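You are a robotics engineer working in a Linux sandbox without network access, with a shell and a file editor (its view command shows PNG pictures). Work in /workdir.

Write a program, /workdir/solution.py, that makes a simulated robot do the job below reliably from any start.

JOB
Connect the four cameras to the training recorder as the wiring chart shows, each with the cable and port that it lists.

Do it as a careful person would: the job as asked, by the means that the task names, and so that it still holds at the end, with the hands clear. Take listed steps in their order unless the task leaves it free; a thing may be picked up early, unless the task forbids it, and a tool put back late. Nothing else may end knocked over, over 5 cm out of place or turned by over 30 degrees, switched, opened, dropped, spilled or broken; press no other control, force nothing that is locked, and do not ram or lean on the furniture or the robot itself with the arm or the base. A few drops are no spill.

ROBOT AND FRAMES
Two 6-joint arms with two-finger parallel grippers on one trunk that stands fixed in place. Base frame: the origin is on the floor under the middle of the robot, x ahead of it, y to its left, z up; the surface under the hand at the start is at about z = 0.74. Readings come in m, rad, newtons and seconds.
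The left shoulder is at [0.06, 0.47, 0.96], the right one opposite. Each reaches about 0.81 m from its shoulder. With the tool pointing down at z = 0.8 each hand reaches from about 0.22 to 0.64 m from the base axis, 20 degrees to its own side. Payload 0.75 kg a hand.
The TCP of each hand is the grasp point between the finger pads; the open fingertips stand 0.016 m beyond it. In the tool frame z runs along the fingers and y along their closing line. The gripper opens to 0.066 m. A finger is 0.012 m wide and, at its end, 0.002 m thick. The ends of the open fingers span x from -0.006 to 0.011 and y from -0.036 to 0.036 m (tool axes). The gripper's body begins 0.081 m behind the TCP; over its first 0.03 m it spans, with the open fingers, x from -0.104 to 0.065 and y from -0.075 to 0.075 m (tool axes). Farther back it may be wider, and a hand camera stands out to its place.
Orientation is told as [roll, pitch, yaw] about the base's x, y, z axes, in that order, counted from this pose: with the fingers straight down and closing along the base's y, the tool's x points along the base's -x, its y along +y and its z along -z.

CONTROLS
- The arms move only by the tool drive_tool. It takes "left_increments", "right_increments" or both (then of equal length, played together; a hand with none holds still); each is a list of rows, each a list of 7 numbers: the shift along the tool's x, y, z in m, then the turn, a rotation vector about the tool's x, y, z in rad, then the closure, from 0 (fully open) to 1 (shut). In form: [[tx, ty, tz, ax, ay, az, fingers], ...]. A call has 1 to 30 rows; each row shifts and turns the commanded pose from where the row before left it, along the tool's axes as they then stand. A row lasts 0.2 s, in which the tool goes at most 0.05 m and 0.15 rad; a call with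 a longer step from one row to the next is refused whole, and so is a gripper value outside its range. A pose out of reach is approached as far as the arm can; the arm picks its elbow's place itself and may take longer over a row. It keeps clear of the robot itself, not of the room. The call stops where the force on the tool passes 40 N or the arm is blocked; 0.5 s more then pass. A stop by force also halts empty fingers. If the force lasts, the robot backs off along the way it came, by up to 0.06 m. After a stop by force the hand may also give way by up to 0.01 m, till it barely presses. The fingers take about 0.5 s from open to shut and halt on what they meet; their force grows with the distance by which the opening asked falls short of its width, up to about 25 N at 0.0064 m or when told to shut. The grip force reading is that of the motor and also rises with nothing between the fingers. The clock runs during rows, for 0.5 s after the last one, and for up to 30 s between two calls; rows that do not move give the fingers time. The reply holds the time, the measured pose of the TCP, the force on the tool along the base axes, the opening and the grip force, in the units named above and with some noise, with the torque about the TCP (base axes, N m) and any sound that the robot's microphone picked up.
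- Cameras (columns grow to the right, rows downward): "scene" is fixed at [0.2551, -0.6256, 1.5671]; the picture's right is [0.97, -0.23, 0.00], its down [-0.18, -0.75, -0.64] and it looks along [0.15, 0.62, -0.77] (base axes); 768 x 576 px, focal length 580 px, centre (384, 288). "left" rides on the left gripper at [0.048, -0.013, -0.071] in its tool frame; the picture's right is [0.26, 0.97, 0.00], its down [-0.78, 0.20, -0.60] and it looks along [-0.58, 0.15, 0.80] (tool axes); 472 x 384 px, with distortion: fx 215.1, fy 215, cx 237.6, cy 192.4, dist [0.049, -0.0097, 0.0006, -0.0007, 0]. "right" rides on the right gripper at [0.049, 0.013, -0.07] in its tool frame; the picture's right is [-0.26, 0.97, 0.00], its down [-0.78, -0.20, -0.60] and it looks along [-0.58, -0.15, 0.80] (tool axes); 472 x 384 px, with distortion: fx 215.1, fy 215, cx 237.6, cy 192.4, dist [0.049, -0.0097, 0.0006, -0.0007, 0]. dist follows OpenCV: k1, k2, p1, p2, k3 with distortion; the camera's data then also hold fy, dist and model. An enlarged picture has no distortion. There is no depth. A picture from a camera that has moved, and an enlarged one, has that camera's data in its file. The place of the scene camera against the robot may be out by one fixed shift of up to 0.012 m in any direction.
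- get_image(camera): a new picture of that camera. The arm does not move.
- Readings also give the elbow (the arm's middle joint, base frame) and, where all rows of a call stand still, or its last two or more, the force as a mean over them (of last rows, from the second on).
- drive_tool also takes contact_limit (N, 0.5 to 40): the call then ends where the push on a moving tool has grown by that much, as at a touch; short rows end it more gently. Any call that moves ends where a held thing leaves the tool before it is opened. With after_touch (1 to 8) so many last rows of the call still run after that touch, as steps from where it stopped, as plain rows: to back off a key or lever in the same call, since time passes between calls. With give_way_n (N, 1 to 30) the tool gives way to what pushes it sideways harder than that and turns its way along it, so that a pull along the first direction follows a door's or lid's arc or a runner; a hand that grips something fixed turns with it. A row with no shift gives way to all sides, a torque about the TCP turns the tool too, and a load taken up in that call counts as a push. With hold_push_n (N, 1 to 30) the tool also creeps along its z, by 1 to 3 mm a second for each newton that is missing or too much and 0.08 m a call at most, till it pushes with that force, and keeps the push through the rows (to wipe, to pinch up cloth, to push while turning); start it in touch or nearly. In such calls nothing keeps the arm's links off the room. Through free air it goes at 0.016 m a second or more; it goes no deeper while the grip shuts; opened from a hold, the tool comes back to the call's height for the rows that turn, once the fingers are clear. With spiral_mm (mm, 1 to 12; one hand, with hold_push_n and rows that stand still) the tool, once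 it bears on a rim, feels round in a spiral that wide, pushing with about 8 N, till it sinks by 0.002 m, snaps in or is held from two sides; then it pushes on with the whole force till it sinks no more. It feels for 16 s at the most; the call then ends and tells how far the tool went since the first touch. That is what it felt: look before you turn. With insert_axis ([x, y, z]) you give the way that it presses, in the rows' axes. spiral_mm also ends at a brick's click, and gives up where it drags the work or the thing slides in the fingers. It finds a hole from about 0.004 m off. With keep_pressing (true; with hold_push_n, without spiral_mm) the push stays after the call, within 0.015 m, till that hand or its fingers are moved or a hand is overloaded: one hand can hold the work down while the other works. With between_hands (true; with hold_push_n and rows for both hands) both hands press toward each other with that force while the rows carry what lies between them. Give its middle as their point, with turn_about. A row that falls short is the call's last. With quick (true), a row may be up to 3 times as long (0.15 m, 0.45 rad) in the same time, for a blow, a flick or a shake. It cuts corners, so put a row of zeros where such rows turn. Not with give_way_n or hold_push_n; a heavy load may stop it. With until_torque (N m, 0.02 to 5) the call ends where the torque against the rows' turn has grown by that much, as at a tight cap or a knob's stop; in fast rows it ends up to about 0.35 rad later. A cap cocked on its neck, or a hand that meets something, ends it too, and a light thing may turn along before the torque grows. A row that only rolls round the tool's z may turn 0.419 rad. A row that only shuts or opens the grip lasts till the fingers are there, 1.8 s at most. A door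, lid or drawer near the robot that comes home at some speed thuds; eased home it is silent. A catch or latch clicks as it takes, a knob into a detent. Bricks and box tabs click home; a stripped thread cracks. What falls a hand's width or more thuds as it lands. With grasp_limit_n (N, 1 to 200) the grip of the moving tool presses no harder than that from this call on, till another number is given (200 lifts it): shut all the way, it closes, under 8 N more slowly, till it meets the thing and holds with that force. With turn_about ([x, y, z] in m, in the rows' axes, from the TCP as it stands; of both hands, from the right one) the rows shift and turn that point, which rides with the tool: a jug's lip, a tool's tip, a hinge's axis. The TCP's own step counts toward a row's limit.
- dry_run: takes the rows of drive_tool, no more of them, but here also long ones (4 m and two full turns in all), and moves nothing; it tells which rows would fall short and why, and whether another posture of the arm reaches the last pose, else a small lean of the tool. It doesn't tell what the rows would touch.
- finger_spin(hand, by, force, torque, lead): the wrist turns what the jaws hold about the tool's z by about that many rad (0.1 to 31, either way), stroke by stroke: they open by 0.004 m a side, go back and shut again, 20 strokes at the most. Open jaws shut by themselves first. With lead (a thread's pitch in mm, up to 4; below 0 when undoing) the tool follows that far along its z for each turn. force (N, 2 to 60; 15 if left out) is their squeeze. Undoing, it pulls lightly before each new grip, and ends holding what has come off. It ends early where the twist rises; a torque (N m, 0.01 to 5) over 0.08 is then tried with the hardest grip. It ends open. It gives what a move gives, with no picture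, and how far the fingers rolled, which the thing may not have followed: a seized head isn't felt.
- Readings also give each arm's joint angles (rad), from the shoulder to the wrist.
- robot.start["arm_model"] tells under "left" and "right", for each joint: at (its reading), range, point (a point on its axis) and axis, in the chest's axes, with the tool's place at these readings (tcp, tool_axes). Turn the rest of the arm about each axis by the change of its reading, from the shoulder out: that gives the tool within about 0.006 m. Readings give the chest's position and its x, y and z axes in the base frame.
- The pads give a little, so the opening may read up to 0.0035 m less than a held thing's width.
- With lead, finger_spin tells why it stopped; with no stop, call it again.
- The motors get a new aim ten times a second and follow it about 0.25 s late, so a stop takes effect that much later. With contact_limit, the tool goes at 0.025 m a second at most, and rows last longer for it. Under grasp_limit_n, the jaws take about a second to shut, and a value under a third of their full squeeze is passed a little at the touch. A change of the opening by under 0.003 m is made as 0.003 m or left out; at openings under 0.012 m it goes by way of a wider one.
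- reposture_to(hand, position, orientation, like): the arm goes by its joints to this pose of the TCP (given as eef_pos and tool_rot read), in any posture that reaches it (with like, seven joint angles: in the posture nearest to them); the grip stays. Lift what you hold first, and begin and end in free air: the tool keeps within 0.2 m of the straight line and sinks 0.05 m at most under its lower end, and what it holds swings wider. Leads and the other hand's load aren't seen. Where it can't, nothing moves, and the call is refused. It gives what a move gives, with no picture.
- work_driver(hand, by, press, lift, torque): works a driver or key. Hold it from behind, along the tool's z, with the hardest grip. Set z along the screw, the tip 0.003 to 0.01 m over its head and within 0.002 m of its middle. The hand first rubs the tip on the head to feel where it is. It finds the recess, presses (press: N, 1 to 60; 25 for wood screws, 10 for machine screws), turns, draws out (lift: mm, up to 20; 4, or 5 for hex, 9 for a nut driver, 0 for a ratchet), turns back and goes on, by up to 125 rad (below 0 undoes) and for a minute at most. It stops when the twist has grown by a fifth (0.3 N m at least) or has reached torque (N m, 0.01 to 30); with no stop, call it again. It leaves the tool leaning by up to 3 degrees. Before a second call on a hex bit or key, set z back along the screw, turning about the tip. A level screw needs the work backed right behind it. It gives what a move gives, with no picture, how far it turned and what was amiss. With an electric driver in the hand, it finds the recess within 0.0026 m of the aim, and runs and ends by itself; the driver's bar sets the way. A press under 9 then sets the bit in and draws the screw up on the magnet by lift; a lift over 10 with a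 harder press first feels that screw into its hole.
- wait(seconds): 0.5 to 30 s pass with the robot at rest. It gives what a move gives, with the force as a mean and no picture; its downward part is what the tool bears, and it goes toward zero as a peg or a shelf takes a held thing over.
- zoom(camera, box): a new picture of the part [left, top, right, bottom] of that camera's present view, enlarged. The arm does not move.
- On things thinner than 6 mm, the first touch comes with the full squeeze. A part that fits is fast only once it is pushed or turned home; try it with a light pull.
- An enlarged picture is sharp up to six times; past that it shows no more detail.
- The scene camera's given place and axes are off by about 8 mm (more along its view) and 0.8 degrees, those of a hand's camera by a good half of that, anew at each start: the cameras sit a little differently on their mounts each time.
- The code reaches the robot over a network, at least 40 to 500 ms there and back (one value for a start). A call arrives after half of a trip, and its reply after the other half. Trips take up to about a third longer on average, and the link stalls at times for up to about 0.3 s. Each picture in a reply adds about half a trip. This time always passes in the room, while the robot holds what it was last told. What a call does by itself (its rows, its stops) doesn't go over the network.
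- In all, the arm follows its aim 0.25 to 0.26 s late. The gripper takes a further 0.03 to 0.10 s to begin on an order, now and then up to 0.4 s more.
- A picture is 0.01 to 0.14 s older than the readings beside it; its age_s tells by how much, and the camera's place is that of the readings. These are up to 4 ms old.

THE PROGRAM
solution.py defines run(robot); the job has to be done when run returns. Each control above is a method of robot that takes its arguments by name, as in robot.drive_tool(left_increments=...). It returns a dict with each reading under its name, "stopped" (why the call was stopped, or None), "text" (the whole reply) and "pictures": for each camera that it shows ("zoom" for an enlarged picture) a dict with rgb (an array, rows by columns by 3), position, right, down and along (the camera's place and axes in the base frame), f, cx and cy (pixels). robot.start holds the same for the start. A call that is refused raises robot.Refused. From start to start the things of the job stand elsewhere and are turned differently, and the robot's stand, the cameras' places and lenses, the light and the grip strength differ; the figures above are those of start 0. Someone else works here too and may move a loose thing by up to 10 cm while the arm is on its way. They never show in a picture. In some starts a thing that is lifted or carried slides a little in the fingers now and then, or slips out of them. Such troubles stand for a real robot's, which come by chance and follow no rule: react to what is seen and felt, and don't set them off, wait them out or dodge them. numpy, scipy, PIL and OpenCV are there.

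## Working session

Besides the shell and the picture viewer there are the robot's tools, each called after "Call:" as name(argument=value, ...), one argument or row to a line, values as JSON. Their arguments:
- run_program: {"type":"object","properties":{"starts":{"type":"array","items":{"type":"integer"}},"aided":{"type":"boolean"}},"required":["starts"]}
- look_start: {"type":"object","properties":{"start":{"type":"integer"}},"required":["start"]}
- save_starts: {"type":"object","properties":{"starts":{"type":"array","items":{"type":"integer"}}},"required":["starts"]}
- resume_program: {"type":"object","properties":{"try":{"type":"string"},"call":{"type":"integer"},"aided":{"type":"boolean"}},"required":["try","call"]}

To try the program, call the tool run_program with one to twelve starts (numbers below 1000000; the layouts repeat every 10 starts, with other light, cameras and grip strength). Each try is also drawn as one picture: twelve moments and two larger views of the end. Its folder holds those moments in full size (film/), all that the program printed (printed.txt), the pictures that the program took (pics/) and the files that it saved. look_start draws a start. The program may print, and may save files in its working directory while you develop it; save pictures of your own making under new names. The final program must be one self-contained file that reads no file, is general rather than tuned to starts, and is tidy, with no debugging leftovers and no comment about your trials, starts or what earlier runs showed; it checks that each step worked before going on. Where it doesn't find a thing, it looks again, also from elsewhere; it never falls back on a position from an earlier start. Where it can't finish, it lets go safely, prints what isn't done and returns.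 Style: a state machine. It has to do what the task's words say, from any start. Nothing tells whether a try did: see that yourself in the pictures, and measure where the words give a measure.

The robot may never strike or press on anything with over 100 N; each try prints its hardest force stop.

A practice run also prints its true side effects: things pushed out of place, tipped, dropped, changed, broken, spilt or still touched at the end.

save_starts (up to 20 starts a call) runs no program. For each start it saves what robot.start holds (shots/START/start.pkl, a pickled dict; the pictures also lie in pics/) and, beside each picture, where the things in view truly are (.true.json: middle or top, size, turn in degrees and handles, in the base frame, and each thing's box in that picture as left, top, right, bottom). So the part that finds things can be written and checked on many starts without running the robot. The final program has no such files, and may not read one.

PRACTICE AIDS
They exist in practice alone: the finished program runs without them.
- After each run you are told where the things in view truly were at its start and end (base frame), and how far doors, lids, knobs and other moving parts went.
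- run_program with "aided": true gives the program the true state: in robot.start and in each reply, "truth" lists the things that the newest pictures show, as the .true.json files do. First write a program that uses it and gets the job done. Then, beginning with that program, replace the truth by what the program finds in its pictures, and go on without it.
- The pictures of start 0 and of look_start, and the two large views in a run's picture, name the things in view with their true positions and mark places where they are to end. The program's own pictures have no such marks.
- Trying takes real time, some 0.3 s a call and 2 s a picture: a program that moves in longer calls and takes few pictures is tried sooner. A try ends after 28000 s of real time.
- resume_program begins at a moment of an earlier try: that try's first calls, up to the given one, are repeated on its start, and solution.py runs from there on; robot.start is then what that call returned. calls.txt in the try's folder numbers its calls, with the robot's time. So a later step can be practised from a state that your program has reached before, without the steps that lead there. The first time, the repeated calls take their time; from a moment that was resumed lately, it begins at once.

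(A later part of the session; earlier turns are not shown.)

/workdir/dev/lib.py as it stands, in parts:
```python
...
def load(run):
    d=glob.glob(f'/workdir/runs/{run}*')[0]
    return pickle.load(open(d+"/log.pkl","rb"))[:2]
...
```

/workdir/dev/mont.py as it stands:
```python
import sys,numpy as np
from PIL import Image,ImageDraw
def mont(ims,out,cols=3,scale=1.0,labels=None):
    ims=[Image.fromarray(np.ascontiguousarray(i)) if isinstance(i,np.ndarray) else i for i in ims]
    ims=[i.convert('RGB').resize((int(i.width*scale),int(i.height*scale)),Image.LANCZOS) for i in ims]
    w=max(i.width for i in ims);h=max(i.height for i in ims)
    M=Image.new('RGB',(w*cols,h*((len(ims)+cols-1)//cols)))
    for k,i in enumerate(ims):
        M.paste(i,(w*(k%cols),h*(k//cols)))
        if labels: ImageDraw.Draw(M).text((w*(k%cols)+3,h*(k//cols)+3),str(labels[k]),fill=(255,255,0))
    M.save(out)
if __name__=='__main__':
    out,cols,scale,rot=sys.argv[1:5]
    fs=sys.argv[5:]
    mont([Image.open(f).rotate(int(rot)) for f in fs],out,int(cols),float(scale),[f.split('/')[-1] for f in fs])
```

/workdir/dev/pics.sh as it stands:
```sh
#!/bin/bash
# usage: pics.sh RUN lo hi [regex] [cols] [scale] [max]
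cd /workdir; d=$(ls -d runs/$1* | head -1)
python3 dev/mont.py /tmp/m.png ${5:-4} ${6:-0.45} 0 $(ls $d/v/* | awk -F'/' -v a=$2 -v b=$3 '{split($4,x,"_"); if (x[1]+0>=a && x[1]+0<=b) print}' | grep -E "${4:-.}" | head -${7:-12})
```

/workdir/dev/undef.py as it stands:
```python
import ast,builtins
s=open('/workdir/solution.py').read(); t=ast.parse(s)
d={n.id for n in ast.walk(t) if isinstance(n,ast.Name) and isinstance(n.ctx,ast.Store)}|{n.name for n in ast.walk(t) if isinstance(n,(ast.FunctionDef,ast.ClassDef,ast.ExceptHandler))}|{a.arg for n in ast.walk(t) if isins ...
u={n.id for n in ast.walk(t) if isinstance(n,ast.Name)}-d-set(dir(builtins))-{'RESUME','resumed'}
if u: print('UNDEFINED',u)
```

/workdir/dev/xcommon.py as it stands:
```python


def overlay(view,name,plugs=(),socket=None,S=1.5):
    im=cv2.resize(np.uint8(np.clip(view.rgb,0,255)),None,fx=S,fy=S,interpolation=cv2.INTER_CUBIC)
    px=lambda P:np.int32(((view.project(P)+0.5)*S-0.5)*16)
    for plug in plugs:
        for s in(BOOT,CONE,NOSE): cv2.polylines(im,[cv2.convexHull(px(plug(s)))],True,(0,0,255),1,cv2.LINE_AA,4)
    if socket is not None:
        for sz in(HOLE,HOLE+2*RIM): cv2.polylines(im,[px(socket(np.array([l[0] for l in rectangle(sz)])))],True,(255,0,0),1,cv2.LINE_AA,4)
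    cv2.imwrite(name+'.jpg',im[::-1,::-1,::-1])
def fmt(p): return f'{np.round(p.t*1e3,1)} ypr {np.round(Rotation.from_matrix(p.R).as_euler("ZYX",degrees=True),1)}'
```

Call:
resume_program(
  try="runs/045_start133",
  call=502,
)

```text
start 133: the program ran to its end; ended at 1052 s after 90 calls; force stops 18, the hardest at 47 N; side effects: cw green cable is still touched; picture: runs/048_start133/film.png
truly, at the start (base frame, m): red network cable middle [0.259, 0.229, 0.744]; red plug middle [0.221, 0.047, 0.745], turned 176.0 degrees; red plug middle [0.269, 0.046, 0.745], turned 177.0 degrees; green network cable middle [0.324, -0.207, 0.744]; green plug middle [0.359, -0.03, 0.745], turned -15.0 degrees; green plug middle [0.395, -0.035, 0.745], turned -19.0 degrees; orange network cable middle [0.335, 0.279, 0.744]; orange plug middle [0.394, 0.105, 0.745], turned -156.0 degrees; orange plug middle [0.437, 0.125, 0.745], turned -153.0 degrees; purple network cable middle [0.236, -0.256, 0.744]; purple plug middle [0.196, -0.071, 0.745], turned 8.0 degrees; purple plug middle [0.241, -0.078, 0.745], turned 7.0 degrees
truly, at the end (base frame, m): red network cable middle [0.376, 0.149, 0.826]; red plug middle [0.383, -0.08, 0.762], turned 80.0 degrees; red plug middle [0.456, 0.379, 0.772], turned -88.0 degrees; green network cable middle [0.369, 0.041, 0.851]; green plug middle [0.455, 0.244, 0.773], turned -87.0 degrees; green plug middle [0.456, 0.063, 0.773], turned -88.0 degrees; orange network cable middle [0.403, -0.048, 0.82]; orange plug middle [0.456, -0.224, 0.772], turned -92.0 degrees; orange plug middle [0.457, -0.044, 0.772], turned -90.0 degrees; purple network cable middle [0.258, -0.219, 0.747]; purple plug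 middle [0.327, 0.024, 0.745], turned -26.0 degrees; purple plug middle [0.457, -0.36, 0.772], turned -91.0 degrees
Not done: the purple cable's recorder port is not connected.
Not done: the red cable's recorder port is not connected.
```

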